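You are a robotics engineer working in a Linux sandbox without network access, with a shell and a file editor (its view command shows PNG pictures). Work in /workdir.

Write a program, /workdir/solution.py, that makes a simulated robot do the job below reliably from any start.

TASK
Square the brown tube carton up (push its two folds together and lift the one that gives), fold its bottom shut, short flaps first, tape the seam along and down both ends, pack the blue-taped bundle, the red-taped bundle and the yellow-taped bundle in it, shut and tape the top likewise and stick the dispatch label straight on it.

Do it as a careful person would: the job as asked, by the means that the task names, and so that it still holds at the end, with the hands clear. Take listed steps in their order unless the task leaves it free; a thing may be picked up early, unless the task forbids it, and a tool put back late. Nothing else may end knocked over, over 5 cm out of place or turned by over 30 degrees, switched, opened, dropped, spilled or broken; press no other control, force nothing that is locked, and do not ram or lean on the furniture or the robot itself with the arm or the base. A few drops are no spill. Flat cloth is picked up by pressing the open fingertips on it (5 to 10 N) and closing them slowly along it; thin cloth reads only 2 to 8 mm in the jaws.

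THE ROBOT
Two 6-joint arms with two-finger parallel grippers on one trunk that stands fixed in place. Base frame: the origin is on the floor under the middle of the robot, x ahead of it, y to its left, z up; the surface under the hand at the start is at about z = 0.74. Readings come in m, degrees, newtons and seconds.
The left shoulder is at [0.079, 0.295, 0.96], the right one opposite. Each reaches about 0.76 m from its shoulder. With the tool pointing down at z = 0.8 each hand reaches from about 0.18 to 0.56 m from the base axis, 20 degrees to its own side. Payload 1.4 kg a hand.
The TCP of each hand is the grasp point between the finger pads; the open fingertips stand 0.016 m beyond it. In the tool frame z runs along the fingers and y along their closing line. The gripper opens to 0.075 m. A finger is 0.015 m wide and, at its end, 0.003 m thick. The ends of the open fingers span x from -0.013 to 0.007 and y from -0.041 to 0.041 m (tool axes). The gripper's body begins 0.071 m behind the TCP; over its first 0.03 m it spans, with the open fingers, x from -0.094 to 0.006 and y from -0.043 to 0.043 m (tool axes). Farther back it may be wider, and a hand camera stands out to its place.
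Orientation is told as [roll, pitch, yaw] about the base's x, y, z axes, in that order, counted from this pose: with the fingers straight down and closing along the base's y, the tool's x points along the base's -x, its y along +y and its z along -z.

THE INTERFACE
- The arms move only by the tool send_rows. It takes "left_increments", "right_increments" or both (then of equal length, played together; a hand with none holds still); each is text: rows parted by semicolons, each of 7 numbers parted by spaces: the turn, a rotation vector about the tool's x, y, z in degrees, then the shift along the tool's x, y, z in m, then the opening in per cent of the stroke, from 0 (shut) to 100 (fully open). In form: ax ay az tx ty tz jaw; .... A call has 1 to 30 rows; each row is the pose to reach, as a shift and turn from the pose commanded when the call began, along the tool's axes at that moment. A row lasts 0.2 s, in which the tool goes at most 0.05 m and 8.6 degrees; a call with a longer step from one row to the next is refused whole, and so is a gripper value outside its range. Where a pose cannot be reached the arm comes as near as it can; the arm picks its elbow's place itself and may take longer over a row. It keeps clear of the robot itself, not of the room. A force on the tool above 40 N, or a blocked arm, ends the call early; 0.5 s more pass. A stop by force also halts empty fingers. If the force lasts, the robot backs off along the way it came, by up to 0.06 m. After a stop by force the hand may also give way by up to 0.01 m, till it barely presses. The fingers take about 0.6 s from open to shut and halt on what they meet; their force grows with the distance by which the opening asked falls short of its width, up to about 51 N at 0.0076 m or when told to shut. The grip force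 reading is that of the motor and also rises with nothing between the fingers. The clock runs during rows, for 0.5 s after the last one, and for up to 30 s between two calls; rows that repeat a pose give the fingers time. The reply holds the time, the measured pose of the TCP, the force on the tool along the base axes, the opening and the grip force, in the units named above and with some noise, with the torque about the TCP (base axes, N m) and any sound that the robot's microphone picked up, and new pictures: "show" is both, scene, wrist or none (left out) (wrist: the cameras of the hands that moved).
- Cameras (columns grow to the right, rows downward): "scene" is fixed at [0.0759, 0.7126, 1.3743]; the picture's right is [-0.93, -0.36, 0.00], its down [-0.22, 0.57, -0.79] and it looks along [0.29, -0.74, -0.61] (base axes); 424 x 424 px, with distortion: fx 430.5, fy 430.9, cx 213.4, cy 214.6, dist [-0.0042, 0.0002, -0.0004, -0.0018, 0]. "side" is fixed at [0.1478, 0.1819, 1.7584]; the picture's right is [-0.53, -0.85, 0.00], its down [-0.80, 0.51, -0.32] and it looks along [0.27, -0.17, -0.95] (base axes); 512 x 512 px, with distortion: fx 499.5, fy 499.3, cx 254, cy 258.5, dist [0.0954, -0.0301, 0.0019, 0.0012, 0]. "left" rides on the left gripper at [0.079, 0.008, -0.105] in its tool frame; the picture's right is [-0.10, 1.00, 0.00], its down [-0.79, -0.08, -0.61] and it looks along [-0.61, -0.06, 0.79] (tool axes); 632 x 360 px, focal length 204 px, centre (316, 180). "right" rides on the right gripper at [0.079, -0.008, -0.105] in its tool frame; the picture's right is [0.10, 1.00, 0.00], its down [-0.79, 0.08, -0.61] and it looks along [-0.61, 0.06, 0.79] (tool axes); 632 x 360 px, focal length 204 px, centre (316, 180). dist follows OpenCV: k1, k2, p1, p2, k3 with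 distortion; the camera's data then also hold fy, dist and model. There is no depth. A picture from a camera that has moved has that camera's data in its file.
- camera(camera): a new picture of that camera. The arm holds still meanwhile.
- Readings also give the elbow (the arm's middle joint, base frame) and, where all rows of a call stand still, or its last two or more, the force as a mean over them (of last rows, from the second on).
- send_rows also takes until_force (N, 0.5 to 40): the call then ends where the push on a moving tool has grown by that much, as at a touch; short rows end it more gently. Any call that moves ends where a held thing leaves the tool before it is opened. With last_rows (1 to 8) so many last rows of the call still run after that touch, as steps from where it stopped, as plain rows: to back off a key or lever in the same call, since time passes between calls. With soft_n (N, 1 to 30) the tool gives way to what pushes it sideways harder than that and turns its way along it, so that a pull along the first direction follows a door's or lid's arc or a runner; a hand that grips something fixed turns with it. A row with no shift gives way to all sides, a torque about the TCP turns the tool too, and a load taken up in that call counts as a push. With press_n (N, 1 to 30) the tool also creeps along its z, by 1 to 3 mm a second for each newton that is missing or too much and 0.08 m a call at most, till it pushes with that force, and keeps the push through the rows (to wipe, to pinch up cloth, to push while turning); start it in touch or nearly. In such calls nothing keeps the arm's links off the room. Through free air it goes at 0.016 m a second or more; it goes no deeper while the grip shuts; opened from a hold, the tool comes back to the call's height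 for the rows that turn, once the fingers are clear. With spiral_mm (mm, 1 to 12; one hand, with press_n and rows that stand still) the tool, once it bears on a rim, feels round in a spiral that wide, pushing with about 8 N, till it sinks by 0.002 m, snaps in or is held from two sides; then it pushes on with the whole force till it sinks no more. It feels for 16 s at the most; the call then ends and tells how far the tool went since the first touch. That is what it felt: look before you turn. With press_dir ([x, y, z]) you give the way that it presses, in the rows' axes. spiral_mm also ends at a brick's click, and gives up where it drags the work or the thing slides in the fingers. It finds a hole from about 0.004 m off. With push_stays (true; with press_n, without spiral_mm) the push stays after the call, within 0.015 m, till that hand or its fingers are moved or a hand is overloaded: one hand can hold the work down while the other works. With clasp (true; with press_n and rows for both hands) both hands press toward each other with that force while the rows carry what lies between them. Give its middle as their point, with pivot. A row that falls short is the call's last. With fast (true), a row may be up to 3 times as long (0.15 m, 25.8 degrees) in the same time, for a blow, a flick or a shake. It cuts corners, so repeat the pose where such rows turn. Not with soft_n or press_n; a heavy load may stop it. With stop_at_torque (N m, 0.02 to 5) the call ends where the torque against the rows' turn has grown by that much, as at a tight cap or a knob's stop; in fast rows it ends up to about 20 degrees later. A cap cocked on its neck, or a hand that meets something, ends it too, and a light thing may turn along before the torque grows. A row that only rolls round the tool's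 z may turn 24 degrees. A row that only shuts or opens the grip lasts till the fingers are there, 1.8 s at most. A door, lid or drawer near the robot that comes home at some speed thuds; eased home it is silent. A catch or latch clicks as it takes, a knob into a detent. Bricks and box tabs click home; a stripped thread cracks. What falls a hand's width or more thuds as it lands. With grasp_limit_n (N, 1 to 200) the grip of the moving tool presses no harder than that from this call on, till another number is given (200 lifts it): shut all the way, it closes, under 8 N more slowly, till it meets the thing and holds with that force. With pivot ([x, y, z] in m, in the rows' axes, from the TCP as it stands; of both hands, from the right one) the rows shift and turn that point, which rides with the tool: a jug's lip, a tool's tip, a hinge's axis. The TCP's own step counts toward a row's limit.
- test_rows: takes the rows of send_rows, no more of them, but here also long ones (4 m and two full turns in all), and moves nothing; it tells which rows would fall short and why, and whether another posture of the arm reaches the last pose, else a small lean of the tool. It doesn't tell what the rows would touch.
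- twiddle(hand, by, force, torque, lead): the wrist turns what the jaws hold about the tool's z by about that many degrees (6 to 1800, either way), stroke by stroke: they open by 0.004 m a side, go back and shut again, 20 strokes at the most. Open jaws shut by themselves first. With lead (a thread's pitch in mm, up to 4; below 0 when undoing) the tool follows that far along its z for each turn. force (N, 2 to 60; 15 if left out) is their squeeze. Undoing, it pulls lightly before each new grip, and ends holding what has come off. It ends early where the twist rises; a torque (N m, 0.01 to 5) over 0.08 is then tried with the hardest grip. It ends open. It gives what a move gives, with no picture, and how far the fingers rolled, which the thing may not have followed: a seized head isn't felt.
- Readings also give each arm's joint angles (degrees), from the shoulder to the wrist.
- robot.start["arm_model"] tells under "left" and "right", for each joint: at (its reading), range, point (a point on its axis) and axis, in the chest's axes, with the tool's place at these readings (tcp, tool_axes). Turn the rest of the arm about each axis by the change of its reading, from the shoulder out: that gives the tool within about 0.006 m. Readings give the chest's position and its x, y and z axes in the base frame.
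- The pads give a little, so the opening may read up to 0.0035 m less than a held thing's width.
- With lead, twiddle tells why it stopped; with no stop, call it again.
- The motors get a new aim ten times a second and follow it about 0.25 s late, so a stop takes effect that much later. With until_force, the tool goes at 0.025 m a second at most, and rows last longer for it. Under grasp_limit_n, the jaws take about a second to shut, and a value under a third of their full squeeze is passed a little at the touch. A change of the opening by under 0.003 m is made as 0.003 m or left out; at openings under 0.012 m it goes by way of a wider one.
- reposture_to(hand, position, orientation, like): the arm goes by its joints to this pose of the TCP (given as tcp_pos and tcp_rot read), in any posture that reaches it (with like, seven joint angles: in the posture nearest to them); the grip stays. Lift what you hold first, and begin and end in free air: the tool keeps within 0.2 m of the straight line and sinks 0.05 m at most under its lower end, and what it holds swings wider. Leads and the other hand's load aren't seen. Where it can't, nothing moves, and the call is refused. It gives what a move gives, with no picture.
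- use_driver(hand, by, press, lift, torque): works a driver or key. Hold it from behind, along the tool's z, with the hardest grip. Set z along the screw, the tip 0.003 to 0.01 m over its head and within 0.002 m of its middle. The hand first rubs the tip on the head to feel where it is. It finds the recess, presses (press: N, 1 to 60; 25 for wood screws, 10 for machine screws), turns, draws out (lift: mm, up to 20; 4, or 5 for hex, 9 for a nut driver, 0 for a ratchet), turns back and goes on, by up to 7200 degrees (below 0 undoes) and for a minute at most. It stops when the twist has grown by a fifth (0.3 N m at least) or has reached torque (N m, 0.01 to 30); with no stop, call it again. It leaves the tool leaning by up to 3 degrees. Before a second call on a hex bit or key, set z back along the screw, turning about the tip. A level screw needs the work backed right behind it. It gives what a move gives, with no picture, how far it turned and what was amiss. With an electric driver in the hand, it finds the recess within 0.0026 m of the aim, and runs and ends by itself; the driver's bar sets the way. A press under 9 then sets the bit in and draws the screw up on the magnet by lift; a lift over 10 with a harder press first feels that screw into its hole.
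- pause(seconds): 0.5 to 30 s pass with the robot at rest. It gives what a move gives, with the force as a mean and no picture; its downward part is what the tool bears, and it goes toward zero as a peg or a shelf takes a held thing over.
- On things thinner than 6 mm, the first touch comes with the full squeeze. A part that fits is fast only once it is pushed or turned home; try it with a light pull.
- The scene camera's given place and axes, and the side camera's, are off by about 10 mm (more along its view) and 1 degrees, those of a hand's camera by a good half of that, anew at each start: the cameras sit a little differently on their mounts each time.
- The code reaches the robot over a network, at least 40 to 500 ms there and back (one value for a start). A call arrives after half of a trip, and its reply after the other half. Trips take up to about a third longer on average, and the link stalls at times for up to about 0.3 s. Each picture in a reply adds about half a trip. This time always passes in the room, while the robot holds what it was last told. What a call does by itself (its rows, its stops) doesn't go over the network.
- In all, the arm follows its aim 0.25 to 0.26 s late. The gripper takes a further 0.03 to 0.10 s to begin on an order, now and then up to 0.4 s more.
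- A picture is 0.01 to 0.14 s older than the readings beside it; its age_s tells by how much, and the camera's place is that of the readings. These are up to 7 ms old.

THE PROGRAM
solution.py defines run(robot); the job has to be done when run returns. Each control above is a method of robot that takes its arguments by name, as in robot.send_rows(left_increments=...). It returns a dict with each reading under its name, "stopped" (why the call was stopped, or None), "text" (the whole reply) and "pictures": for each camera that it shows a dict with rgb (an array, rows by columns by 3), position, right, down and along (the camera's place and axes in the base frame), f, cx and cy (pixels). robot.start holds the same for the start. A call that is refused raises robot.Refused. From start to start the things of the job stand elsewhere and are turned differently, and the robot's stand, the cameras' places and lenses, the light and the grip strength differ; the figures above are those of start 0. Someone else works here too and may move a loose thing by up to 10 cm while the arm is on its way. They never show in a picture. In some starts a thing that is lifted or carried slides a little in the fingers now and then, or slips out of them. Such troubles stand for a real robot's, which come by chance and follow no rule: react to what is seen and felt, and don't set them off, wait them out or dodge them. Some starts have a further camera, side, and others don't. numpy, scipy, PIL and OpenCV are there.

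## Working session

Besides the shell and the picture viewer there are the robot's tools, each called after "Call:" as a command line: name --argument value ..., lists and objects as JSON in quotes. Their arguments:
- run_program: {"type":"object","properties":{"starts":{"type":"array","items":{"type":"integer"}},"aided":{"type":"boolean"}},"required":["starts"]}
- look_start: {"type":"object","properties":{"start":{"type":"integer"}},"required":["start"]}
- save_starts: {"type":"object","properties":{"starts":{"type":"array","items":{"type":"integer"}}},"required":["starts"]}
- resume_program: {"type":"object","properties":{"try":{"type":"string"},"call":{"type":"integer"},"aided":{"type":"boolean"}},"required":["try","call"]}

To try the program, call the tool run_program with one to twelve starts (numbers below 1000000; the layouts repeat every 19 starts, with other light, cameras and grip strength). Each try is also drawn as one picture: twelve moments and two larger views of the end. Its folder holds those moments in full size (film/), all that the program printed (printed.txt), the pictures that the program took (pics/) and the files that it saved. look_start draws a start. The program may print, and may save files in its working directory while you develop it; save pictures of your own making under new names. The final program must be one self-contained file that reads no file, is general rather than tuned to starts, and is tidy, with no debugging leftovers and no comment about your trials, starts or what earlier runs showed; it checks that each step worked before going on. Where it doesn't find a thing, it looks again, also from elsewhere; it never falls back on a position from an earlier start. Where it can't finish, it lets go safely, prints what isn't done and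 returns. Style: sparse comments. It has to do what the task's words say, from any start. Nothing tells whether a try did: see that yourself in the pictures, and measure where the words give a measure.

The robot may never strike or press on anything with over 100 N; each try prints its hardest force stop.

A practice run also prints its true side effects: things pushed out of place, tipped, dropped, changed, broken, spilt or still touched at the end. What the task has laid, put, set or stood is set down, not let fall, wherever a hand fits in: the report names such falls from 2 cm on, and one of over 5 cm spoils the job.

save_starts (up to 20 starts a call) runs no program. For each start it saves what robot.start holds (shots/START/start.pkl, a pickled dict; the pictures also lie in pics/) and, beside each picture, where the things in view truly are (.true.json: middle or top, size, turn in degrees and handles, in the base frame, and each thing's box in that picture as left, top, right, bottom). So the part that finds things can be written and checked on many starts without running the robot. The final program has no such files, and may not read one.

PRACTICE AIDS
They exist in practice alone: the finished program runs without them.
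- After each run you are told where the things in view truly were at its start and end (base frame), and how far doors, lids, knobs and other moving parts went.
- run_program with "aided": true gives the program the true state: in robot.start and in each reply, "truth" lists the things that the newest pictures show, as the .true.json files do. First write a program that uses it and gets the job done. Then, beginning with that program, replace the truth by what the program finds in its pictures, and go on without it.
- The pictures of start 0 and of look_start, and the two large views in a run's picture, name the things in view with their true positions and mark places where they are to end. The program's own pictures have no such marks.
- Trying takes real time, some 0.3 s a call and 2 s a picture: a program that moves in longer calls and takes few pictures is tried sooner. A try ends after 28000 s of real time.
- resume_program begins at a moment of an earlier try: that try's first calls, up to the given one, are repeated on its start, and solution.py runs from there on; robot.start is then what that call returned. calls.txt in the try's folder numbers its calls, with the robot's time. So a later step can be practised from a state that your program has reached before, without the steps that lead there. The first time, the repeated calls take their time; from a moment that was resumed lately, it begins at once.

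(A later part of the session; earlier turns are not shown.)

```bash
cd /workdir && cat src/40_sight.py src/50_things.py
```

```text
# ---------------------------------------------------------------- sight

CARD_COLOUR = vec(166, 136, 98)
TINTS = {
    "card": lambda r, g, b, s: np.minimum((r - b) / s - 0.055, 0.33 - (r - b) / s) / 0.06,
    "white": lambda r, g, b, s: np.minimum((b - 125) / 50, (0.09 - np.abs(r - b) / s) / 0.03),
    "orange": lambda r, g, b, s: np.minimum((r - b) / s - 0.22, (r - g) / s - 0.085) / 0.05,
    "red": lambda r, g, b, s: np.minimum((r - g) / s - 0.1, (r - g - 2.5 * (g - b)) / s - 0.02) / 0.05,
    "yellow": lambda r, g, b, s: np.minimum((g - b - 1.3 * (r - g)) / s - 0.025, (r - b) / s - 0.065) / 0.03,
    "green": lambda r, g, b, s: np.minimum((g - r) / s - 0.006, (g - b) / s + 0.004) / 0.016,
    "blue": lambda r, g, b, s: ((b - r) / s - 0.13) / 0.08,
}


def slab(pose, low, high):
    return pose @ np.array([(x, y, z) for x in (low[0], high[0]) for y in (low[1], high[1]) for z in (low[2], high[2])])


def drum(pose, radius, low, high, sides=20):
    turns = np.arange(sides) * 360 / sides
    return pose @ np.vstack([vec(radius * cos(turns), radius * sin(turns), z) for z in (low, high)])


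def gripper_solids(width):
    """The gripper as its own camera sees it, in tool axes."""
    finger = np.array([(0.007, -0.002, 0.017), (-0.01, -0.002, 0.017), (0.007, 0.004, 0.017), (0.006, 0.013, -0.02),
                       (0.006, -0.002, -0.07), (0.006, 0.024, -0.058), (0.006, 0.02, -0.072), (-0.055, -0.002, -0.052)])
    return [(finger + vec(0, width / 2, 0)) * vec(1, side, 1) for side in (1, -1)] + [
        slab(Pose(), (-0.09, -0.046, -0.12), (0.007, 0.046, -0.063))]


def pick(image, spots, outside=0.0):
    spots = np.float32(spots)
    return cv2.remap(image, spots[..., 0], spots[..., 1], cv2.INTER_LINEAR, borderValue=outside)


class View:
    """A picture, the place of its camera, and what hides things in it."""

    def __init__(self, camera, picture, readings, widths):
        self.camera, self.raw, self.readings, self.widths = camera, picture["rgb"], readings, widths
        u, _, v = np.linalg.svd(np.column_stack([picture["right"], picture["down"], picture["along"]]))
        self.pose = self.given = Pose(picture["position"], u @ v)
        self.mount = readings[camera].inv() @ self.given if camera in HANDS else None
        self.focal = vec(picture["f"], picture.get("fy", picture["f"]))
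        self.centre = vec(picture["cx"], picture["cy"]) - 0.5
        self.dist = picture.get("dist")
        self.size = self.raw.shape[:2]

    def develop(self, gain, balls, boxes, solids):
        self.rgb, self.tints = np.float32(self.raw * gain), {}
        rows, columns = np.mgrid[1.5:self.size[0]:4, 1.5:self.size[1]:4]
        rays = unit(vec((columns - self.centre[0]) / self.focal[0], (rows - self.centre[1]) / self.focal[1], 1)) @ self.pose.R.T
        offsets = balls[:, :3] - self.pose.p
        along = rays @ offsets.T
        front = np.where((along > 0) & (norm(offsets) ** 2 - along ** 2 < balls[:, 3] ** 2), along, 9).min(-1)
        for box in boxes:
            front = np.minimum(front, box.hit(self.pose.p, rays))
        front[self.paint(solids, 4) > 0] = 0
        self.front = cv2.erode(np.float32(front), np.ones((3, 3), np.uint8))

    def project(self, points, pose=None):
        pose = pose or self.pose
        local = (points - pose.p) @ pose.R
        xy = local[..., :2] / np.maximum(local[..., 2:], 0.005)
        if self.dist is not None:
            k1, k2, p1, p2, k3 = self.dist
            x, y = xy[..., 0], xy[..., 1]
            r = np.minimum(x * x + y * y, 0.7)
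            grow = 1 + r * (k1 + r * (k2 + r * k3))
            xy = vec(x * grow + 2 * p1 * x * y + p2 * (r + 2 * x * x), y * grow + p1 * (r + 2 * y * y) + 2 * p2 * x * y)
        return xy * self.focal + self.centre

    def depth(self, points):
        return (points - self.pose.p) @ self.pose.R[:, 2]

    def sees(self, points):
        spots = self.project(points)
        inside = ((spots > 3) & (spots < vec(*self.size[::-1]) - 4)).all(-1) & (self.depth(points) > 0.02)
        cells = np.where(inside[..., None], spots // 4, 0).astype(int)
        return inside & (norm(points - self.pose.p) < self.front[cells[..., 1], cells[..., 0]] + 0.01)

    def paint(self, solids, shrink=1):
        mask = np.zeros([math.ceil((n - (shrink - 1) / 2) / shrink) for n in self.size], np.uint8)
        for solid in solids:
            depth = self.depth(solid) - 0.01
            if (depth < 0).any():
                cuts = [a + (b - a) * da / (da - db) for a, da in zip(solid, depth) for b, db in zip(solid, depth) if da > 0 > db]
                solid = np.array([*solid[depth > 0], *cuts])
            if len(solid):
                spots = (self.project(solid) + 0.5) / shrink - 0.5
                cv2.fillConvexPoly(mask, cv2.convexHull(np.int32(spots * 16)), 1, shift=4)
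        return mask

    def tint(self, colour):
        """For each pixel, how surely it has that colour."""
        if colour not in self.tints:
            r, g, b = np.moveaxis(cv2.GaussianBlur(self.rgb, (0, 0), 0.7), -1, 0)
            self.tints[colour] = np.float32(np.clip(TINTS.get(colour, colour)(r, g, b, r + g + b + 30), 0, 1))
        return self.tints[colour]


def evidence(views, colour, points):
    """For an array of points, from -1 to 1: how surely the cameras see that colour there."""
    total = weights = 0
    for view in views:
        rays = points - view.pose.p
        weight = view.sees(points) * np.abs(rays[..., 2]) / norm(rays) ** 3
        total = total + weight * (2 * pick(view.tint(colour), view.project(points)) - 1)
        weights = weights + weight
    return total / (weights + 0.05)


CELL = 0.005
PLAN = vec(*np.meshgrid(np.arange(0, 1.0, CELL), np.arange(-0.85, 0.85, CELL), indexing="ij"), 0)


def find(views, probes, yaws, allowed=True):
    """The place on the table, and its score, where some probes (colour, x, y, z, weight) fit best."""
    pad, (rows, columns) = 80, PLAN.shape[:2]
    maps = {key: np.pad(np.float32(evidence(views, key[0], PLAN + UP * (TABLE + key[1]))), pad)
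            for key in {(colour, z) for colour, _, _, z, _ in probes}}
    best = (-np.inf, None)
    for yaw in yaws:
        total = np.where(allowed, np.zeros((rows, columns), np.float32), -np.inf)
        for colour, x, y, z, weight in probes:
            i, j = np.round(rz(yaw)[:2, :2] @ (x, y) / CELL).astype(int) + pad
            total += weight * maps[colour, z][i:i + rows, j:j + columns]
        total = cv2.blur(np.maximum(total, -1000), (3, 3))
        if total.max() > best[0]:
            best = total.max(), (*PLAN[np.unravel_index(total.argmax(), total.shape)][:2], yaw)
    return np.array(best[1]), best[0] / sum(abs(probe[4]) for probe in probes)


def outline(view, solids, step=4.0):
    """Points on the outline of some convex solids: two corners, the share between them, and the outward normal."""
    first, found = 0, []
    for solid in solids:
        spots, ahead = view.project(solid), np.flatnonzero(view.depth(solid) > 0.012)
        if len(ahead) > 2:
            hull = ahead[cv2.convexHull(np.float32(spots[ahead]), returnPoints=False).ravel()]
            for i, j in zip(hull, np.roll(hull, -1)):
                along = spots[j] - spots[i]
                length = math.hypot(*along)
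                count = min(int(length / step + 0.6), 100)
                found += [(first + i, first + j, (k + 0.5) / count, along[1] / length, -along[0] / length) for k in range(count)]
        first += len(solid)
    found = np.array(found).reshape(-1, 5)
    if not len(found):
        return found
    points = between(np.vstack(solids), found)
    covered = pick(view.paint(solids), (view.project(points) + 2.5 * found[:, 3:])[None])[0] > 0
    return found[view.sees(points) & ~covered]


def between(corners, samples):
    a, b = corners[samples[:, 0].astype(int)], corners[samples[:, 1].astype(int)]
    return a + samples[:, 2:3] * (b - a)


def seek(view, colour, spots, normals, reach):
    """How far along each normal the colour ends, and how clearly."""
    t = np.arange(-reach - 3, reach + 3.01, 0.5)
    profile = pick(view.tint(colour), spots[:, None] + t[:, None] * normals[:, None], np.nan)
    side = 6 if reach > 5 else 4
    step = np.nan_to_num(cv2.filter2D(profile, -1, np.float32([[1] * side + [0] + [-1] * side]) / side)[:, 6:-6])
    best = (step * (1 - 0.3 * (t[6:-6] / reach) ** 2)).argmax(1)
    shift, clear = t[6:-6][best], step[np.arange(len(best)), best]
    t = np.arange(-2.5, 2.51, 0.5)
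    colours = pick(view.rgb, spots[:, None] + (shift[:, None] + t)[..., None] * normals[:, None])
    inner, outer = colours[:, :2].mean(1), colours[:, -2:].mean(1)
    share = np.einsum("ntc,nc->nt", colours - outer[:, None], inner - outer) / (((inner - outer) ** 2).sum(1)[:, None] + 1)
    return shift + 0.5 * (np.clip(share, 0, 1).sum(1) - len(t) / 2), clear


def adjust(model, start, spread, views, reaches=(16, 8, 4, 3), cameras=None, usual=None):
    """Fits a model's outlines to pictures. model(values) gives (colour, solids) pairs, cameras(values) the views' poses."""
    spread = np.array(spread, float)
    start, x = (np.array(start, float), np.zeros(len(start))) if usual is None else (usual, (start - usual) / spread)
    poses_at = lambda x: cameras(start + x * spread) if cameras else [view.pose for view in views]
    for reach in reaches:
        marks, tried = [], np.zeros(len(views))
        shapes = model(start + x * spread)
        for k, (view, pose) in enumerate(zip(views, poses_at(x))):
            view.pose = pose
            for n, (colour, solids) in enumerate(shapes):
                samples = outline(view, solids)
                if len(samples):
                    spots = view.project(between(np.vstack(solids), samples))
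                    shift, clear = seek(view, colour, spots, samples[:, 3:], reach)
                    marks.append((k, n, samples[clear > 0.4], ((spots * samples[:, 3:]).sum(1) + shift)[clear > 0.4]))
                    tried[k] += len(samples)

        def misses(x):
            corners, poses = [np.vstack(solids) for _, solids in model(start + x * spread)], poses_at(x)
            return np.concatenate([np.zeros(0)] + [(views[k].project(between(corners[n], samples), poses[k]) * samples[:, 3:]).sum(1)
                                                   - edge for k, n, samples, edge in marks])

        miss = misses(x)
        slope = np.column_stack([(misses(x + d) - miss) / 0.001 for d in 0.001 * np.eye(len(x))])
        change = np.zeros(len(x))
        for scale in np.geomspace(reach, max(reach / 6, 1.0), 8):
            weight = 1 / (1 + ((miss + slope @ change) / scale) ** 2) ** 2 / (3 * scale) ** 2
            normal = slope.T @ (slope * weight[:, None]) + np.eye(len(x))
            change = -np.linalg.solve(normal, slope.T @ (weight * miss) + x)
        x = x + change
    owners = np.array([k for k, _, samples, _ in marks for _ in samples], int)
    matched = np.bincount(owners[np.abs(misses(x)) < 2.5], minlength=len(views))
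    return SimpleNamespace(values=start + x * spread, doubt=np.sqrt(np.diag(np.linalg.inv(normal))) * spread,
                           matched=matched.sum(), share=matched.sum() / max(tried.sum(), 1), shares=(matched + 3) / (tried + 4))


def overlap(views, colour, solids):
    """How much more of a model's silhouette lies on its colour than off it."""
    total = 0.0
    for view in views:
        shown = view.front > norm(np.vstack(solids).mean(0) - view.pose.p)
        total += ((2 * view.tint(colour)[1::4, 1::4][:len(shown), :shown.shape[1]] - 1) * shown * view.paint(solids, 4)).sum()
    return total


# ---------------------------------------------------------------- the things

CARD = 0.0036
LENGTH, WIDTH, DEPTH = 0.24, 0.16, 0.101
HALF = ((LENGTH + CARD) / 2, (WIDTH + CARD) / 2)
SPAN = (WIDTH / 2, LENGTH / 2) * 2
FLAP, SLOT = 0.08, 0.004

# The carton's x points to the robot's left or toward the robot, so the flaps are the left, near, right and far one.
SIDES = ("left", "near", "right", "far")
OPEN, CREASED, TRAPPED, FOLDED, SHUT = (0, 0, 0, 0), (50, 0, 50, 0), (85, 0, 85, 35), (85, 42, 85, 42), (90, 90, 90, 90)
FLAP_STAGES = (OPEN, (0, 0, 50, 0), CREASED, TRAPPED, FOLDED, SHUT)


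class Carton:
    """Stands at a spot, its lower end open or sealed. The frame is in the middle of the upper mouth, x along the seam.

    Sides count round from +x, so 0 and 2 are the short ones."""

    def __init__(self, at, corner=90.0, flaps=OPEN, sealed=False):
        self.at, self.corner, self.flaps, self.sealed = at, corner, tuple(flaps), sealed
        self.height = DEPTH + 0.001 + (CARD if sealed else FLAP)
        self.frame = self.mouth()

    def mouth(self):
        return self.at.along(z=self.height)

    def but(self, **changes):
        return type(self)(**{"at": self.at, "corner": self.corner, "flaps": self.flaps, "sealed": self.sealed, **changes})

    def reversed(self):
        return self.but(at=self.at.turned(rz(180)), flaps=self.flaps[2:] + self.flaps[:2])

    def wall(self, k):
        """The middle of a wall's upper edge: x outward, y along the edge."""
        slant = vec(cos(self.corner), sin(self.corner), 0)
        middle, facing = (vec(LENGTH / 2, 0, 0), self.corner - 90) if k % 2 == 0 else (WIDTH / 2 * slant, 90)
        return self.frame @ (Pose(R=rz(180 * (k // 2))) @ Pose(middle, rz(facing)).along(CARD / 2))

    def flap(self, k, angle):
        """A flap's axes: x out of its outer face, z from its hinge to its edge."""
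        return self.wall(k).along(z=-CARD * (k % 2 == 0)).turned(ry(-np.asarray(angle)))

    def shapes(self):
        solids = []
        for k, half in enumerate(SPAN):
            lower = self.wall(k).along(z=-DEPTH + CARD * (k % 2 == 0)).turned(rx(180) @ ry(-90 * self.sealed))
            solids.append(slab(self.wall(k), (-CARD / 2, -half, -DEPTH), (CARD / 2, half, 0)))
            solids += [slab(pose, (-CARD / 2, SLOT - half, 0), (CARD / 2, half - SLOT, FLAP)) for pose in (self.flap(k, self.flaps[k]), lower)]
        return [("card", solids)]

    def walls(self):
        return [Box(self.wall(k), (-CARD / 2, -half, -self.height), (CARD / 2, half, 0)) for k, half in enumerate(SPAN)]

    def leaf(self, k, angle=None):
        flap = self.flap(k, self.flaps[k] if angle is None else angle)
        return Box(flap, (-CARD / 2, SLOT - SPAN[k], 0), (CARD / 2, SPAN[k] - SLOT, FLAP))

    def boxes(self):
        return self.walls() + [self.leaf(k) for k in range(4)]

    def bulk(self, above=0.0):
        return Box(self.frame, (-HALF[0] - CARD / 2, -HALF[1] - CARD / 2, -self.height), (HALF[0] + CARD / 2, HALF[1] + CARD / 2, above))


class Lying(Carton):
    """On a long wall, with the spot under the middle of it: x toward the fold that rises, y away from the mouth."""

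    def mouth(self):
        return self.at @ Pose(vec(WIDTH / 2 * cos(self.corner), -DEPTH / 2, CARD + WIDTH / 2 * sin(self.corner)), rx(90))


def row(colour, z, xs, ys, weight=1.0):
    return [(colour, x, y, z, weight) for x in np.atleast_1d(xs) for y in np.atleast_1d(ys)]


def ring(colour, z, x, y, radius, count):
    return [(colour, x + radius * cos(a), y + radius * sin(a), z, 1.0) for a in np.arange(count) * 360 / count]


FLAT = SimpleNamespace(
    name="carton", yaws=np.arange(-165, -14, 3), least=0.45,
    probes=row("card", 0.008, np.linspace(-0.105, 0.265, 7), (-0.112, 0, 0.112)) + row("card", 0.008, (-0.105, 0.265), (-0.055, 0.055))
    + row("card", 0.008, np.linspace(-0.1, 0.26, 6), (-0.15, 0.15), -1) + row("card", 0.008, (-0.14, 0.3), (-0.1, -0.03, 0.03, 0.1), -1),
    shapes=lambda at: Lying(at, 2).shapes(),
    boxes=lambda at: [Box(at, (-0.124, -0.131, 0), (0.284, 0.131, 0.013))])

BAND, BUNDLE_HALF = 0.062, vec(0.11, 0.019, 0.0175)


def bundle(colour):
    return SimpleNamespace(
        name=colour + " bundle", colour=colour, yaws=np.arange(-90, 90, 5), least=0.45, share=0.25,
        hand="left", jaw=80, squeeze=40, widths=(0.029, 0.047), weight=4.0,
        balls=np.array([(x, 0, BUNDLE_HALF[2], 0.02) for x in np.linspace(-0.095, 0.095, 7)]),
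        probes=row(colour, 0.025, (-BAND - 0.005, -BAND + 0.005, BAND - 0.005, BAND + 0.005), (-0.006, 0.006))
        + row(colour, 0.025, (-0.1, -0.02, 0.02, 0.1), 0, -1),
        shapes=lambda at: [(colour, [drum(at @ Pose((x, 0, 0.017), ry(90)), 0.019, -0.012, 0.012, 12) for x in (-BAND, BAND)])],
        boxes=lambda at: [Box(at.along(z=BUNDLE_HALF[2]), -BUNDLE_HALF, BUNDLE_HALF)])


BUNDLES = [bundle(colour) for colour in ("blue", "red", "yellow")]

# The tape gun lies on its side, its nose toward +x.
ROLL, ROLLER, GUN_MIDDLE = vec(0.034, 0.01, 0), vec(0.142, -0.05, 0), 0.029
GUN = SimpleNamespace(
    name="tape gun", yaws=np.arange(-180, 180, 5), least=0.4, share=0.55,
    hand="right", jaw=70, squeeze=200, widths=(0.017, 0.026), weight=4.9,
    balls=np.array([(x, -0.017, GUN_MIDDLE, 0.02) for x in (-0.138, -0.105)] + [(0.1, -0.025, GUN_MIDDLE, 0.031), (0.14, -0.043, GUN_MIDDLE, 0.028)]
                   + [(0.028 + 0.03 * cos(a), 0.007 + 0.03 * sin(a), GUN_MIDDLE, 0.03) for a in range(0, 360, 72)]),
    probes=ring("orange", 0.053, *ROLL[:2], 0.045, 8) + ring("blue", 0.053, *ROLL[:2], 0.024, 4)
    + row("blue", 0.035, np.linspace(-0.14, -0.05, 6), -0.017) + row("blue", 0.035, (-0.12, -0.07), (-0.055, 0.02), -1),
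    shapes=lambda at: [("orange", [drum(at.along(*ROLL), 0.053, 0.004, 0.052)]),
                       ("blue", [drum(at.along(*ROLL), 0.036, 0.051, 0.052)]),
                       ("blue", [slab(at, (-0.1535, -0.027, 0.014), (-0.028, -0.007, 0.044))])],
    boxes=lambda at: [Box(at, (-0.155, -0.03, 0), (-0.03, -0.004, 0.048)), Box(at, (-0.035, -0.055, 0), (0.09, 0.064, 0.058)),
                      Box(at, (0.09, -0.063, 0), (0.157, -0.01, 0.056))])

# The label lies on its feeder and overhangs it toward -x.
LABEL_HALF, LABEL_HEIGHT = (0.057, 0.038), 0.0752
LABEL = SimpleNamespace(
    name="label", yaws=np.arange(-60, 91, 5), least=0.35, share=0.55,
    probes=row("white", LABEL_HEIGHT, (-0.048, -0.015, 0.015, 0.048), (-0.03, 0.03))
    + row("white", LABEL_HEIGHT, (-0.04, 0, 0.04), (-0.05, 0.05), -1) + row("white", LABEL_HEIGHT, (-0.07, 0.07), (-0.02, 0.02), -1),
    shapes=lambda at: [("white", [slab(at, (-LABEL_HALF[0], -LABEL_HALF[1], LABEL_HEIGHT), (*LABEL_HALF, LABEL_HEIGHT + 0.0001))])],
    boxes=lambda at: [Box(at, (-0.036, -0.06, 0), (0.086, 0.06, 0.076)), Box(at, (-0.057, -0.038, 0.072), (0, 0.038, 0.078))])

# The leaflet leans back toward +x from the middle of its foot.
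LEANING = 27.0
LEAFLET = SimpleNamespace(
    name="leaflet", yaws=np.arange(-30, 76, 3), least=0.3,
    probes=[probe for z in (0.02, 0.12, 0.24) for x in [z * sin(LEANING) / cos(LEANING)] for probe in
            row("white", z, x, np.linspace(-0.195, 0.195, 7)) + row("white", z, x, (-0.235, 0.235), -1)]
    + row("white", 0.02, -0.035, np.linspace(-0.195, 0.195, 7), -1),
    shapes=lambda at: [("white", [slab(at.turned(ry(LEANING)), (0, -0.21, 0), (0.0001, 0.21, 0.297))])],
    boxes=lambda at: [Box(at.turned(ry(LEANING)), (0, -0.21, -0.05), (0.25, 0.21, 0.297))])
```

```bash
cd /workdir && cat src/60_looking.py src/65_planning.py
```

```text
# ---------------------------------------------------------------- looking

REST = {"left": Pose((0.27, 0.4, 1.0), aim(15, 10)), "right": Pose((0.27, -0.4, 1.0), aim(-15, 10))}
LOW_DOWN = Box(Pose(), (-1, -1, 0), (2, 1, 0.86))
NEAR_ZONE = [LOW_DOWN, Box(Pose(), (0.49, -1, 0), (2, 1, 2)), Box(Pose(), (-1, 0.5, 0), (2, 1, 2)), Box(Pose(), (-1, -1, 0), (2, -0.56, 2))]
OFFSET_SPREAD = vec(1, 1, 1, 3, 3, 3)
MOUNT_SPREAD, STAND_SPREAD = vec(0.004, 0.004, 0.004, 0.6, 0.6, 0.6), vec(0.008, 0.008, 0.015, 1, 1, 1)


class Eyes(Arms):
    def __init__(self, robot):
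        super().__init__(robot)
        self.cameras = list(robot.start["pictures"])
        self.fixed = [camera for camera in self.cameras if camera not in HANDS]
        self.fix = {camera: np.zeros(6) for camera in self.cameras}
        self.gain = {camera: np.ones(3) for camera in self.cameras}
        self.first_views = [self.view(camera, picture) for camera, picture in robot.start["pictures"].items()]
        self.mount = {view.camera: view.mount for view in self.first_views}
        self.at = {}

    def view(self, camera, picture):
        view = View(camera, picture, {hand: self.reading(hand) for hand in HANDS}, {hand: self.width(hand) for hand in HANDS})
        return self.develop(view)

    def develop(self, view):
        balls, solids = [], []
        view.pose = view.given @ nudge(self.fix[view.camera])
        for hand in HANDS:
            q = self.true_joints(hand, view.readings[hand])
            arm = Stance(hand, q, 100 * view.widths[hand] / STROKE, self.held[hand])
            balls.append(np.column_stack([arm.centres, arm.radii])[GRIPPER if hand == view.camera else 0:])
            if hand == view.camera:
                view.pose = tool_at(hand, q) @ view.mount @ nudge(self.fix[hand])
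                solids = [view.pose @ (view.mount.inv() @ solid) for solid in gripper_solids(view.widths[hand])]
        view.develop(self.gain[view.camera], np.vstack(balls), TRUNK, solids)
        return view

    def shoot(self, *cameras):
        views = []
        for camera in cameras:
            reply = self.robot.camera(camera=camera)
            self.reply = {**self.reply, **reply}
            views.append(self.view(camera, reply["pictures"][camera]))
        return views

    def eye_pose(self, hand, target, bearing, slope, distance, roll, above=17.0):
        """The tool's pose from which its camera sees the target clear of the fingers."""
        R = aim(bearing, 90 - slope, roll + 90) @ rx(-above)
        return Pose(target, R).along(0, distance * sin(above), -distance * cos(above)) @ self.mount[hand].inv()

    def reach(self, hand, pose):
        try:
            self.go(hand, pose)
        except Trouble:
            return False
        return True

    def peer(self, hand, target, bearing=None, slope=(35, 60, 89), distance=(0.2, 0.27, 0.5), avoid=()):
        """Takes the hand where its camera sees the target well."""
        here, other = self.aimed_joints(hand), self.stance(OTHER[hand])
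        ahead = heading(target - ROOT[hand])

        def score(c):
            arm = self.stance(hand, self.eye_pose(hand, target, c.bearing, c.slope, c.distance, c.roll), self.jaw[hand], self.held[hand])
            room = np.minimum(self.ease(arm, beside=other, avoid=[TABLE_TOP, *self.boxes.get("carton", ()), *avoid]), 45)
            return [room - 0.004 * norm((arm.q - here) * SWEEP)]

        c = search(score, 35, bearing=bearing or (ahead - 120, ahead, ahead + 120, 1), slope=slope, distance=distance, roll=(-180, 0, 180, 0))
        return c.ease > 6 and self.reach(hand, self.eye_pose(hand, target, c.bearing, c.slope, c.distance, c.roll))

    def note(self, thing, values):
        self.at[thing.name] = spot(*values[:3])
        self.boxes[thing.name] = thing.boxes(self.at[thing.name])

    def spy(self, thing, views, near=None):
        """The thing's place on the table as these views show it, or None."""
        allowed = True if near is None else norm((PLAN - near)[..., :2]) < 0.16
        for box in self.boxes.get(GUN.name, ()) if thing is not GUN else ():
            allowed = allowed & (box.distance(PLAN + UP * (TABLE + 0.02)) > 0.09)
        values, score = find(views, thing.probes, thing.yaws, allowed)
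        fit = adjust(lambda v: thing.shapes(spot(*v)), values, (0.02, 0.02, 6), views, (8, 4, 3))
        if score > thing.least * (0.6 if fit.share > 0.65 and fit.matched > 60 else 1):
            return fit.values if fit.matched > 12 else values
        return None

    def sweep(self):
        """Views of the table all round, from close to the robot."""
        for bearing in (0, 40, -40):
            for hand in HANDS:
                target = ROOT[hand] * vec(1, 0.7, 0) + vec(0.45 * cos(bearing), 0.45 * sin(bearing), TABLE)
                if self.peer(hand, target, slope=(35, 50, 80), distance=(0.3, 0.45, 0.6), avoid=NEAR_ZONE):
                    yield self.shoot(hand, *self.fixed)

    # ------------------------------------------------------------ calibration

    def telling_poses(self, hand, target, count):
        """Postures that look at the target and differ enough to tell each joint's offset from the camera's own."""
        rng = np.random.default_rng(2)
        draws = rng.uniform((-180, 40, 0.22, -180), (180, 88, 0.5, 180), (12000, 4))
        arm = self.stance(hand, self.eye_pose(hand, target, *draws.T), self.jaw[hand])
        q = arm.q[self.ease(arm, beside=self.stance(OTHER[hand]), avoid=NEAR_ZONE) > 15]
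        tool, points, axes = forward(hand, q)
        eye = tool @ self.mount[hand]
        shifts = np.radians(np.cross(axes, eye.p[:, None] - points)) @ eye.R / 0.002
        effects = np.concatenate([shifts, axes @ eye.R / 0.4], -1) * OFFSET_SPREAD[:, None]
        effects = np.concatenate([effects, np.tile(np.diag(MOUNT_SPREAD / vec(*[0.002] * 3, *[0.4] * 3)), (len(q), 1, 1))], 1)
        known, chosen = np.eye(12), []
        for _ in range(min(count, len(q))):
            best = np.linalg.slogdet(known + effects @ flip(effects))[1].argmax()
            known = known + effects[best] @ effects[best].T
            chosen.append(q[best])
        here = self.aimed_joints(hand)
        while chosen:
            here = chosen.pop(np.argmin([norm((q - here) * SWEEP) for q in chosen]))
            yield tool_at(hand, here)

    def tune(self, views, things, reaches):
        """Fits the joints' offsets, the cameras' places and the things' places to the views, all at once."""
        places = np.ravel([(*self.at[thing.name].p[:2], self.at[thing.name].yaw) for thing in things])
        begun = np.concatenate([*self.offset.values(), *self.fix.values(), places])
        spread = np.concatenate([OFFSET_SPREAD] * 2 + [MOUNT_SPREAD if camera in HANDS else STAND_SPREAD for camera in self.cameras]
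                                + [(0.03, 0.03, 6)] * len(things))
        count = 12 + 6 * len(self.cameras)
        joints = [self.true_joints(v.camera, v.readings[v.camera]) - self.offset[v.camera] if v.mount else None for v in views]

        def cameras(values):
            parts = values[:count].reshape(-1, 6)
            offset, fix = dict(zip(HANDS, parts)), {camera: nudge(part) for camera, part in zip(self.cameras, parts[2:])}
            return [(tool_at(v.camera, q + offset[v.camera]) @ v.mount if v.mount else v.given) @ fix[v.camera] for v, q in zip(views, joints)]

        def model(values):
            return [shape for thing, place in zip(things, values[count:].reshape(-1, 3)) for shape in thing.shapes(spot(*place))]

        fit = adjust(model, begun, spread, views, reaches, cameras, usual=np.append(np.zeros(count), places))
        parts = fit.values[:count].reshape(-1, 6)
        self.offset, self.fix = dict(zip(HANDS, parts)), dict(zip(self.cameras, parts[2:]))
        for thing, place in zip(things, fit.values[count:].reshape(-1, 3)):
            self.note(thing, place)
        for view in views:
            self.develop(view)
        return fit

    def balance(self, views):
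        """Scales each camera's colours so that the carton has its usual colour."""
        points = self.at["carton"] @ vec(*np.meshgrid(np.linspace(-0.08, 0.24, 9), np.linspace(-0.09, 0.09, 6)), 0.009)
        for camera in self.cameras:
            colours = np.vstack([np.zeros((0, 3))] + [pick(v.raw, v.project(points))[v.sees(points)] for v in views if v.camera == camera])
            if len(colours) > 15:
                self.gain[camera] = CARD_COLOUR / np.median(colours, 0)
        for view in views:
            self.develop(view)

    def calibrate(self):
        """The flat carton serves as the target: its outline from many postures tells where the hands truly are."""
        views, sweep = self.first_views, self.sweep()
        for _ in range(4):
            place, score = find(views, FLAT.probes, FLAT.yaws)
            while score < 0.3:
                views = next(sweep, None)
                if views is None:
                    raise Trouble("the carton is nowhere to be seen")
                place, score = find(views, FLAT.probes, FLAT.yaws)
            self.note(FLAT, place)
            views = []
            for hand in HANDS:
                self.go(OTHER[hand], REST[OTHER[hand]])
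                views += self.shoot(*self.fixed)
                for pose in self.telling_poses(hand, self.at["carton"] @ vec(0.08, 0, 0), 9):
                    if self.reach(hand, pose):
                        views += self.shoot(hand)
            views += self.shoot(*self.fixed)
            self.note(FLAT, find(views, FLAT.probes, FLAT.yaws)[0])
            self.tune(views, [FLAT], (32, 20, 10))
            self.balance(views)
            fit = self.tune(views, [FLAT], (10, 5, 3))
            if (fit.shares > 0.5).mean() > 0.85:
                return views
            views = views[-6:]
        raise Trouble("the cameras' pictures of the carton do not agree")

    def map_table(self, views):
        """The table reaches as far as the colour round the carton does, and a green bench may go on from it.

        Walls may stand along the table's remote sides."""
        hue = lambda r, g, b, s: vec(r - b, 2 * g - r - b) / s[..., None]
        cells = PLAN + UP * TABLE
        away = self.boxes["carton"][0].distance(cells.reshape(-1, 3)).reshape(PLAN.shape[:2])
        near = cells[(away > 0.015) & (away < 0.05)][None]
        colours = np.vstack([pick(v.rgb, v.project(near))[v.sees(near)] for v in views])
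        usual = np.median(hue(*colours.T, colours.sum(1) + 30), 0)
        alike = evidence(views, lambda *rgbs: (0.045 - norm(hue(*rgbs) - usual)) / 0.015, cells) > 0.3
        parts = cv2.connectedComponents(cv2.morphologyEx(np.uint8(alike | (away < 0.02)), cv2.MORPH_OPEN, np.ones((4, 4))))[1]
        top = cells[parts == parts.flat[away.argmin()]]
        yaws = np.arange(-45, 45, 0.5) + wrap(self.at["carton"].yaw + 90)
        bounds = np.array([np.percentile(top @ rz(yaw), (0.1, 99.9), axis=0) for yaw in yaws])
        best = np.prod(np.diff(bounds, axis=1)[:, 0, :2], 1).argmin()
        self.table = Box(Pose(R=rz(yaws[best])), bounds[best, 0] - UP, bounds[best, 1] + UP)
        surface = (self.table.distance(cells) < 0.01) | (evidence(views, "green", cells) > 0.3)
        surface = cv2.morphologyEx(np.uint8(surface), cv2.MORPH_CLOSE, np.ones((4, 4)))
        self.footing = CELL * (cv2.distanceTransform(surface, cv2.DIST_L2, 3) - cv2.distanceTransform(1 - surface, cv2.DIST_L2, 3))
        self.boxes["walls"] = []
        for k in range(4):
            side = self.table.pose.turned(rz(90 * k)).along(self.table.half[k % 2])
            if max((side.inv() @ root)[0] for root in ROOT.values()) < -0.25:
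                self.boxes["walls"].append(Box(side, (-0.02, -2, -1), (1, 2, 1)))

    def survey(self):
        self.boxes["near zone"] = NEAR_ZONE
        views, sweep = self.calibrate(), self.sweep()
        things = [GUN, *BUNDLES, LABEL, LEAFLET]
        while True:
            for thing in things:
                place = None if thing.name in self.at else self.spy(thing, views)
                if place is not None:
                    self.note(thing, place)
            missing = [thing.name for thing in things if thing.name not in self.at]
            more = next(sweep, None) if missing else None
            if more is None:
                break
            views += more
        if set(missing) - {"leaflet"}:
            raise Trouble("not found: " + ", ".join(missing))
        self.tune(views, [FLAT, GUN, LABEL], (5, 3))
        self.go("left", REST["left"])
        self.map_table(views + self.shoot("left"))
        del self.boxes["near zone"]


# ---------------------------------------------------------------- planning

EITHER = (-1, 0, 1, 0)


def plan(**ranges):
    """Marks a method that works a motion out, and rates its ease, for values within these ranges."""
    def mark(method):
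        method.ranges = ranges
        return method
    return mark


def sign(value):
    return np.where(value < 0, -1.0, 1.0)


class Planner(Eyes):
    def __init__(self, robot):
        super().__init__(robot)
        self.grips, self.homes, self.moves, self.confirmed = {}, {}, 0, None

    def best(self, method, *given, **ranges):
        return self.suited(method, *given, search(lambda c: [method(*given, c).ease], effort=2, **{**method.ranges, **ranges}))

    def suited(self, method, *given):
        motion = method(*given)
        motion.c, motion.ease = given[-1], np.min(motion.ease)
        return motion

    def best_spot(self, uses, **ranges):
        """The spot that suits all its uses, each a planning method with its arguments. Gives the spot and its ease.

        Each spot tries several variants of each use; those that did well at good spots are bred on."""
        rng, stock, variants = np.random.default_rng(3), {}, 8

        def score(c):
            eases, fittest = [], []
            for k, (method, *given) in enumerate(uses(spot(*[np.repeat(v, variants) for v in (c.x, c.y, c.yaw)]))):
                low, wished, high, _, named = spans(method.ranges)
                size = (len(c.x) * variants, len(low))
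                parents = rng.choice(stock.get(k, [wished]), size[0]) + rng.normal(size=size) * (high - low) * rng.choice((0, 0.04, 0.12), size)
                trials = np.where(rng.random(size) < (0.08 if stock else 0.7), rng.uniform(low, high, size), np.clip(parents, low, high))
                ease = method(*given, named(trials.T)).ease.reshape(-1, variants)
                eases.append(ease.max(1))
                fittest.append(trials.reshape(*ease.shape, -1)[np.arange(len(ease)), ease.argmax(1)])
            good = np.argsort(-np.minimum(eases, 15).sum(0))[:len(c.x) // 4]
            stock.update({k: trials[good] for k, trials in enumerate(fittest)})
            return eases

        c = search(score, effort=2, **ranges)
        return spot(c.x, c.y, c.yaw), c.ease

    def well_placed(self, uses, enough, moving, move, *given, **ranges):
        """Tells whether the carton's spot suits some uses; if there is a clearly better one, moves it there instead."""
        carton = self.carton
        ease = min(self.best(*use).ease for use in uses(carton))
        if ease < max(enough - 4 * self.moves, -6):
            goal, better = self.best_spot(lambda at: [*uses(carton.but(at=at)), (moving, carton, *given, at)], **ranges)
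            if better > ease + 4:
                self.moves += 1
                move(*given, goal)
                return False
        self.moves = 0
        return True

    def room(self, box, without=()):
        """The ease for a thing that fills this box."""
        points = box.points((7, 5, 3))
        gaps = [np.minimum(other.distance(points).min(-1), box.distance(other.points()).min(-1)) for other in self.obstacles("carton", *without)]
        return least(*[8 + 1000 * gap for gap in gaps])

    def support(self, box):
        """How far inside the edge of table and bench a box stands."""
        cells = np.round((box.points((5, 3, 1)) - PLAN[0, 0]) / CELL).astype(int)
        return least(1000 * self.footing[tuple(np.clip(cells[..., k], 0, PLAN.shape[k] - 1) for k in range(2))].min(-1))

    # ------------------------------------------------------------ keeping track of things

    def place(self, carton):
        self.carton = carton
        self.boxes["carton"] = carton.boxes()

    def fit(self, guess, views, doubt, reaches):
        def carton(v):
            return guess.but(at=spot(*v[:3]), corner=v[3], flaps=v[4:])

        values = np.array([*guess.at.p[:2], guess.at.yaw, guess.corner, *guess.flaps])
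        fit = adjust(lambda v: carton(v).shapes(), values, np.multiply((0.01, 0.01, 3, 3, 4, 4, 4, 4), doubt), views, reaches)
        fit.carton = carton(fit.values)
        return fit

    def inspect(self, hands, doubt=1):
        """Corrects the carton's place and shape from where the cameras are now. Tells whether they show it about as expected."""
        fit = self.fit(self.carton, self.shoot(*hands, *self.fixed), doubt, (20, 10, 5, 3))
        if fit.share > 0.6:
            self.place(fit.carton)
        return fit.share > 0.6

    def review(self, hands, *others):
        """Sees what has become of the carton: what was expected, or else one of the others."""
        if not self.inspect(hands, 2):
            self.locate(self.carton, *others)

    def locate(self, *guesses):
        """Looks for the carton with the hands clear, wherever near its guessed places it may be."""
        guesses, views = guesses or [self.carton], []
        for attempt in range(3):
            for hand in HANDS:
                target = guesses[0].frame @ vec(0, 0, -DEPTH / 2)
                if self.peer(hand, target, slope=(20, 55 - 12 * attempt, 80), distance=(0.25, 0.36, 0.6), avoid=self.wary(0.06)):
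                    views += self.shoot(hand)
            views += self.shoot(*self.fixed)
            fits = [self.fit(guess, views, 3, (24, 12, 6, 3)) for guess in guesses]
            if max(fit.share for fit in fits) < 0.75:
                shifts = np.arange(-0.15, 0.16, 0.03)
                trials = [guess.but(at=guess.at.moved(x, y).turned(rz(turn)))
                          for guess in guesses for x in shifts for y in shifts for turn in (-40, -20, 0, 20, 40)]
                trials.sort(key=lambda trial: -overlap(views, *trial.shapes()[0]))
                fits += [self.fit(trial, views, 4, (30, 20, 12, 6, 3)) for trial in trials[:5]]
            fit = max(fits, key=lambda fit: fit.share * fit.matched)
            if fit.share > 0.65:
                return self.place(fit.carton)
        raise Trouble("the carton cannot be made out")

    def wary(self, margin):
        points = np.vstack([box.points() for box in self.boxes["carton"]])
        return [Box(Pose(), points.min(0) - margin, points.max(0) + margin)]

    def check(self, thing, *hands):
        """Corrects a thing's place from where the cameras are now; if it has gone, finds it anew and says so."""
        at, views = self.at[thing.name], self.shoot(*hands, *self.fixed)
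        fit = adjust(lambda v: thing.shapes(spot(*v)), (*at.p[:2], at.yaw), (0.008, 0.008, 3), views, (14, 7, 4, 3))
        if fit.share > thing.share and fit.matched > 15:
            self.note(thing, fit.values)
            return at.gap(self.at[thing.name])[0] < 0.015
        if at is self.confirmed:
            return True
        self.look_for(thing)
        self.confirmed = self.at[thing.name] if at.gap(self.at[thing.name])[0] < 0.01 else None
        return False

    def look_for(self, thing):
        near, views = self.at[thing.name].p, []
        for hand in sorted(HANDS, key=lambda hand: norm(ROOT[hand] - near)) * 2:
            if self.peer(hand, near, slope=(35, 50 if views else 70, 89), distance=(0.22, 0.33, 0.6), avoid=[LOW_DOWN]):
                views += self.shoot(hand, *self.fixed)
                place = self.spy(thing, views, near)
                if place is not None:
                    return self.note(thing, place)
        for more in self.sweep():
            views += more
            place = self.spy(thing, views)
            if place is not None:
                return self.note(thing, place)
        raise Trouble("the %s is nowhere to be seen" % thing.name)

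    # ------------------------------------------------------------ getting there and away

    def rest(self, *hands):
        for hand in hands or HANDS:
            if self.aimed(hand).gap(REST[hand])[0] > 0.01:
                self.go(hand, REST[hand])

    def stand_by(self, motion):
        """Takes the hands to where a motion begins, and a hand that it does not use out of the way."""
        if motion.ease < -7:
            raise Trouble("there is no room for the arms")
        for hand in set(HANDS) - set(motion.ready):
            self.rest(hand)
        for hand, (pose, jaw) in motion.ready.items():
            jaw = self.jaw[hand] if self.load[hand][0] else jaw
            self.grip(hand, jaw)
            if self.stance(hand, pose, jaw, self.held[hand]).apart(self.stance(OTHER[hand])) < min(motion.ease, 30) - 2:
                self.rest(OTHER[hand])
            self.go(hand, pose)

    def prepare(self, method, *given, **ranges):
        """Plans a motion at the carton, goes to its beginning, and suits it to what is seen from there."""
        motion = self.best(method, self.carton, *given, **ranges)
        self.stand_by(motion)
        expected = self.carton
        if not self.inspect(motion.ready) or expected.at.gap(self.carton.at)[0] > 0.02:
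            raise Trouble("the carton is not where it was")
        return self.suited(method, self.carton, *given, motion.c)

    def withdraw(self):
        """Lets go of the carton and draws the hands back from whatever they touch."""
        for hand in HANDS:
            self.told[hand] = self.reading(hand)
            self.anchor(hand)
            if min(self.stance(hand).gap(box) for box in [TABLE_TOP, *self.obstacles("trunk")]) > 20:
                continue
            if 0.001 < self.width(hand) < 0.008:
                self.grip(hand, 40)
            tool, other = self.tool(hand), self.stance(OTHER[hand])
            away = lambda c: tool.along(z=-c.back).moved(z=c.up)

            def score(c):
                arm = self.stance(hand, away(c), self.jaw[hand], self.held[hand])
                return [self.ease(arm, beside=other, avoid=[TABLE_TOP, *self.boxes.get("carton", ())])]

            try:
                self.move(0.06, **{hand: away(search(score, back=(0, 0.05, 0.09), up=(0, 0.02, 0.12)))})
            except Trouble:
                pass

    # ------------------------------------------------------------ carrying things

    def holds(self, thing):
        return self.width(thing.hand) > thing.widths[0]

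    def grasp(self, thing, method, *given, **ranges):
        """Closes the fingers on a thing on the table."""
        hand = thing.hand
        for _ in range(5):
            motion = self.best(method, self.at[thing.name], *given, **ranges)
            self.stand_by(motion)
            if not self.check(thing, hand):
                continue
            self.homes.setdefault(thing.name, self.at[thing.name])
            pose = self.at[thing.name] @ motion.grip
            self.move(0.08, **{hand: [pose.moved(z=0.04), pose.moved(z=0.01)]})
            self.exact(0.002, **{hand: pose})
            if self.tool(hand).gap(pose)[0] < 0.006:
                self.grip(hand, 0, thing.squeeze)
            if self.holds(thing) and self.width(hand) < thing.widths[1]:
                self.grips[thing.name] = motion.grip
                self.hold(hand, motion.grip, thing.balls, thing.weight)
                del self.boxes[thing.name]
                return motion
            self.grip(hand, thing.jaw)
            self.move(0.1, **{hand: pose.moved(z=0.06)})
            self.look_for(thing)
        raise Trouble("the %s cannot be taken hold of" % thing.name)

    def lift(self, thing, method, *given, **ranges):
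        grip = self.grasp(thing, method, *given, **ranges).grip
        self.move(0.06, **{thing.hand: (self.at[thing.name] @ grip).moved(z=0.025)})
        self.check_grip(thing, thing.hand)

    def views_of_load(self, hand, *cameras):
        balls, self.held[hand] = self.held[hand], NOTHING
        views = self.shoot(*cameras, *self.fixed)
        self.held[hand] = balls
        return views

    def check_grip(self, thing, *hands):
        """Sees how a carried thing has slid between the pads. A little is allowed for; after more it has to be taken anew."""
        views, tool, meant = self.views_of_load(thing.hand, *hands), self.tool(thing.hand), self.grips[thing.name]
        if not self.holds(thing):
            raise Trouble("the %s has slipped out" % thing.name)
        fits = [adjust(lambda v: thing.shapes(tool @ nudge(v) @ meant.inv()), (0, 0, down, 0, tilt, 0), (0.006, 0.002, 0.005, 1.5, 4, 1), views, (24, 12, 6, 3))
                for down, tilt in ((0, 0), (0.012, 0), (0.026, 0), (0, -12), (0, 12))]
        fit = max(fits, key=lambda fit: fit.share * (1.25 if fit is fits[0] else 1))
        if fit.share > 0.5 and fit.matched > 15:
            self.grips[thing.name] = meant @ nudge(fit.values * (1, 0, 1, 0, 1, 0)).inv()
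            self.hold(thing.hand, self.grips[thing.name], thing.balls, thing.weight)
            if norm(fit.values[:3]) > 0.012 or abs(fit.values[4]) > 7:
                raise Trouble("the %s has slid in the fingers" % thing.name)
        return fit

    def set_down(self, thing, pose, jaw):
        """Lowers a thing from just above its place, and lets go."""
        self.move(0.05, **{thing.hand: pose.moved(z=0.006)})
        self.hold(thing.hand)
        self.move(0.05, **{thing.hand: pose})
        self.grip(thing.hand, jaw)
        del self.grips[thing.name]

    def lay(self, thing, goal):
        pose = goal @ self.grips[thing.name]
        if self.aimed(thing.hand).gap(pose)[0] > 0.035:
            self.go(thing.hand, pose.moved(z=0.03))
        self.set_down(thing, pose, thing.jaw)
        self.note(thing, (*goal.p[:2], goal.yaw))
        self.move(0.1, **{thing.hand: pose.moved(z=0.06)})
        self.check(thing, thing.hand)

    def free_hands(self):
        """Lays a carried thing back where it was, or finds it where it has fallen."""
        lost = {}
        for thing in (GUN, *BUNDLES):
            if thing.name in self.grips and not self.holds(thing):
                lost[thing.name] = self.tool(thing.hand) @ self.grips.pop(thing.name).inv()
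                self.note(thing, (*lost[thing.name].p[:2], lost[thing.name].yaw))
                self.hold(thing.hand)
        self.withdraw()
        for thing in (GUN, *BUNDLES):
            if thing.name in self.grips:
                self.lay(thing, self.at[thing.name])
            elif thing.name in lost:
                self.look_for(thing)

    def guesses(self):
        carton = self.carton
        if isinstance(carton, Lying):
            return [carton] + [carton.but(corner=corner) for corner in (88, 45, 20, 4) if not carton.sealed]
        return [carton] + [carton.but(flaps=flaps) for flaps in FLAP_STAGES]

    def persist(self, done, advance, patience=6):
        """Takes step after step, looking afresh after any trouble, until the result is there."""
        troubles = []
        while len(troubles) < patience:
            try:
                if troubles:
                    self.free_hands()
                    self.locate(*self.guesses())
                for _ in range(14):
                    if done():
                        return
                    advance()
                raise Trouble("the steps lead nowhere")
            except (Trouble, self.robot.Refused) as trouble:
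                troubles.append(trouble)
        raise Trouble(troubles[-1])
```

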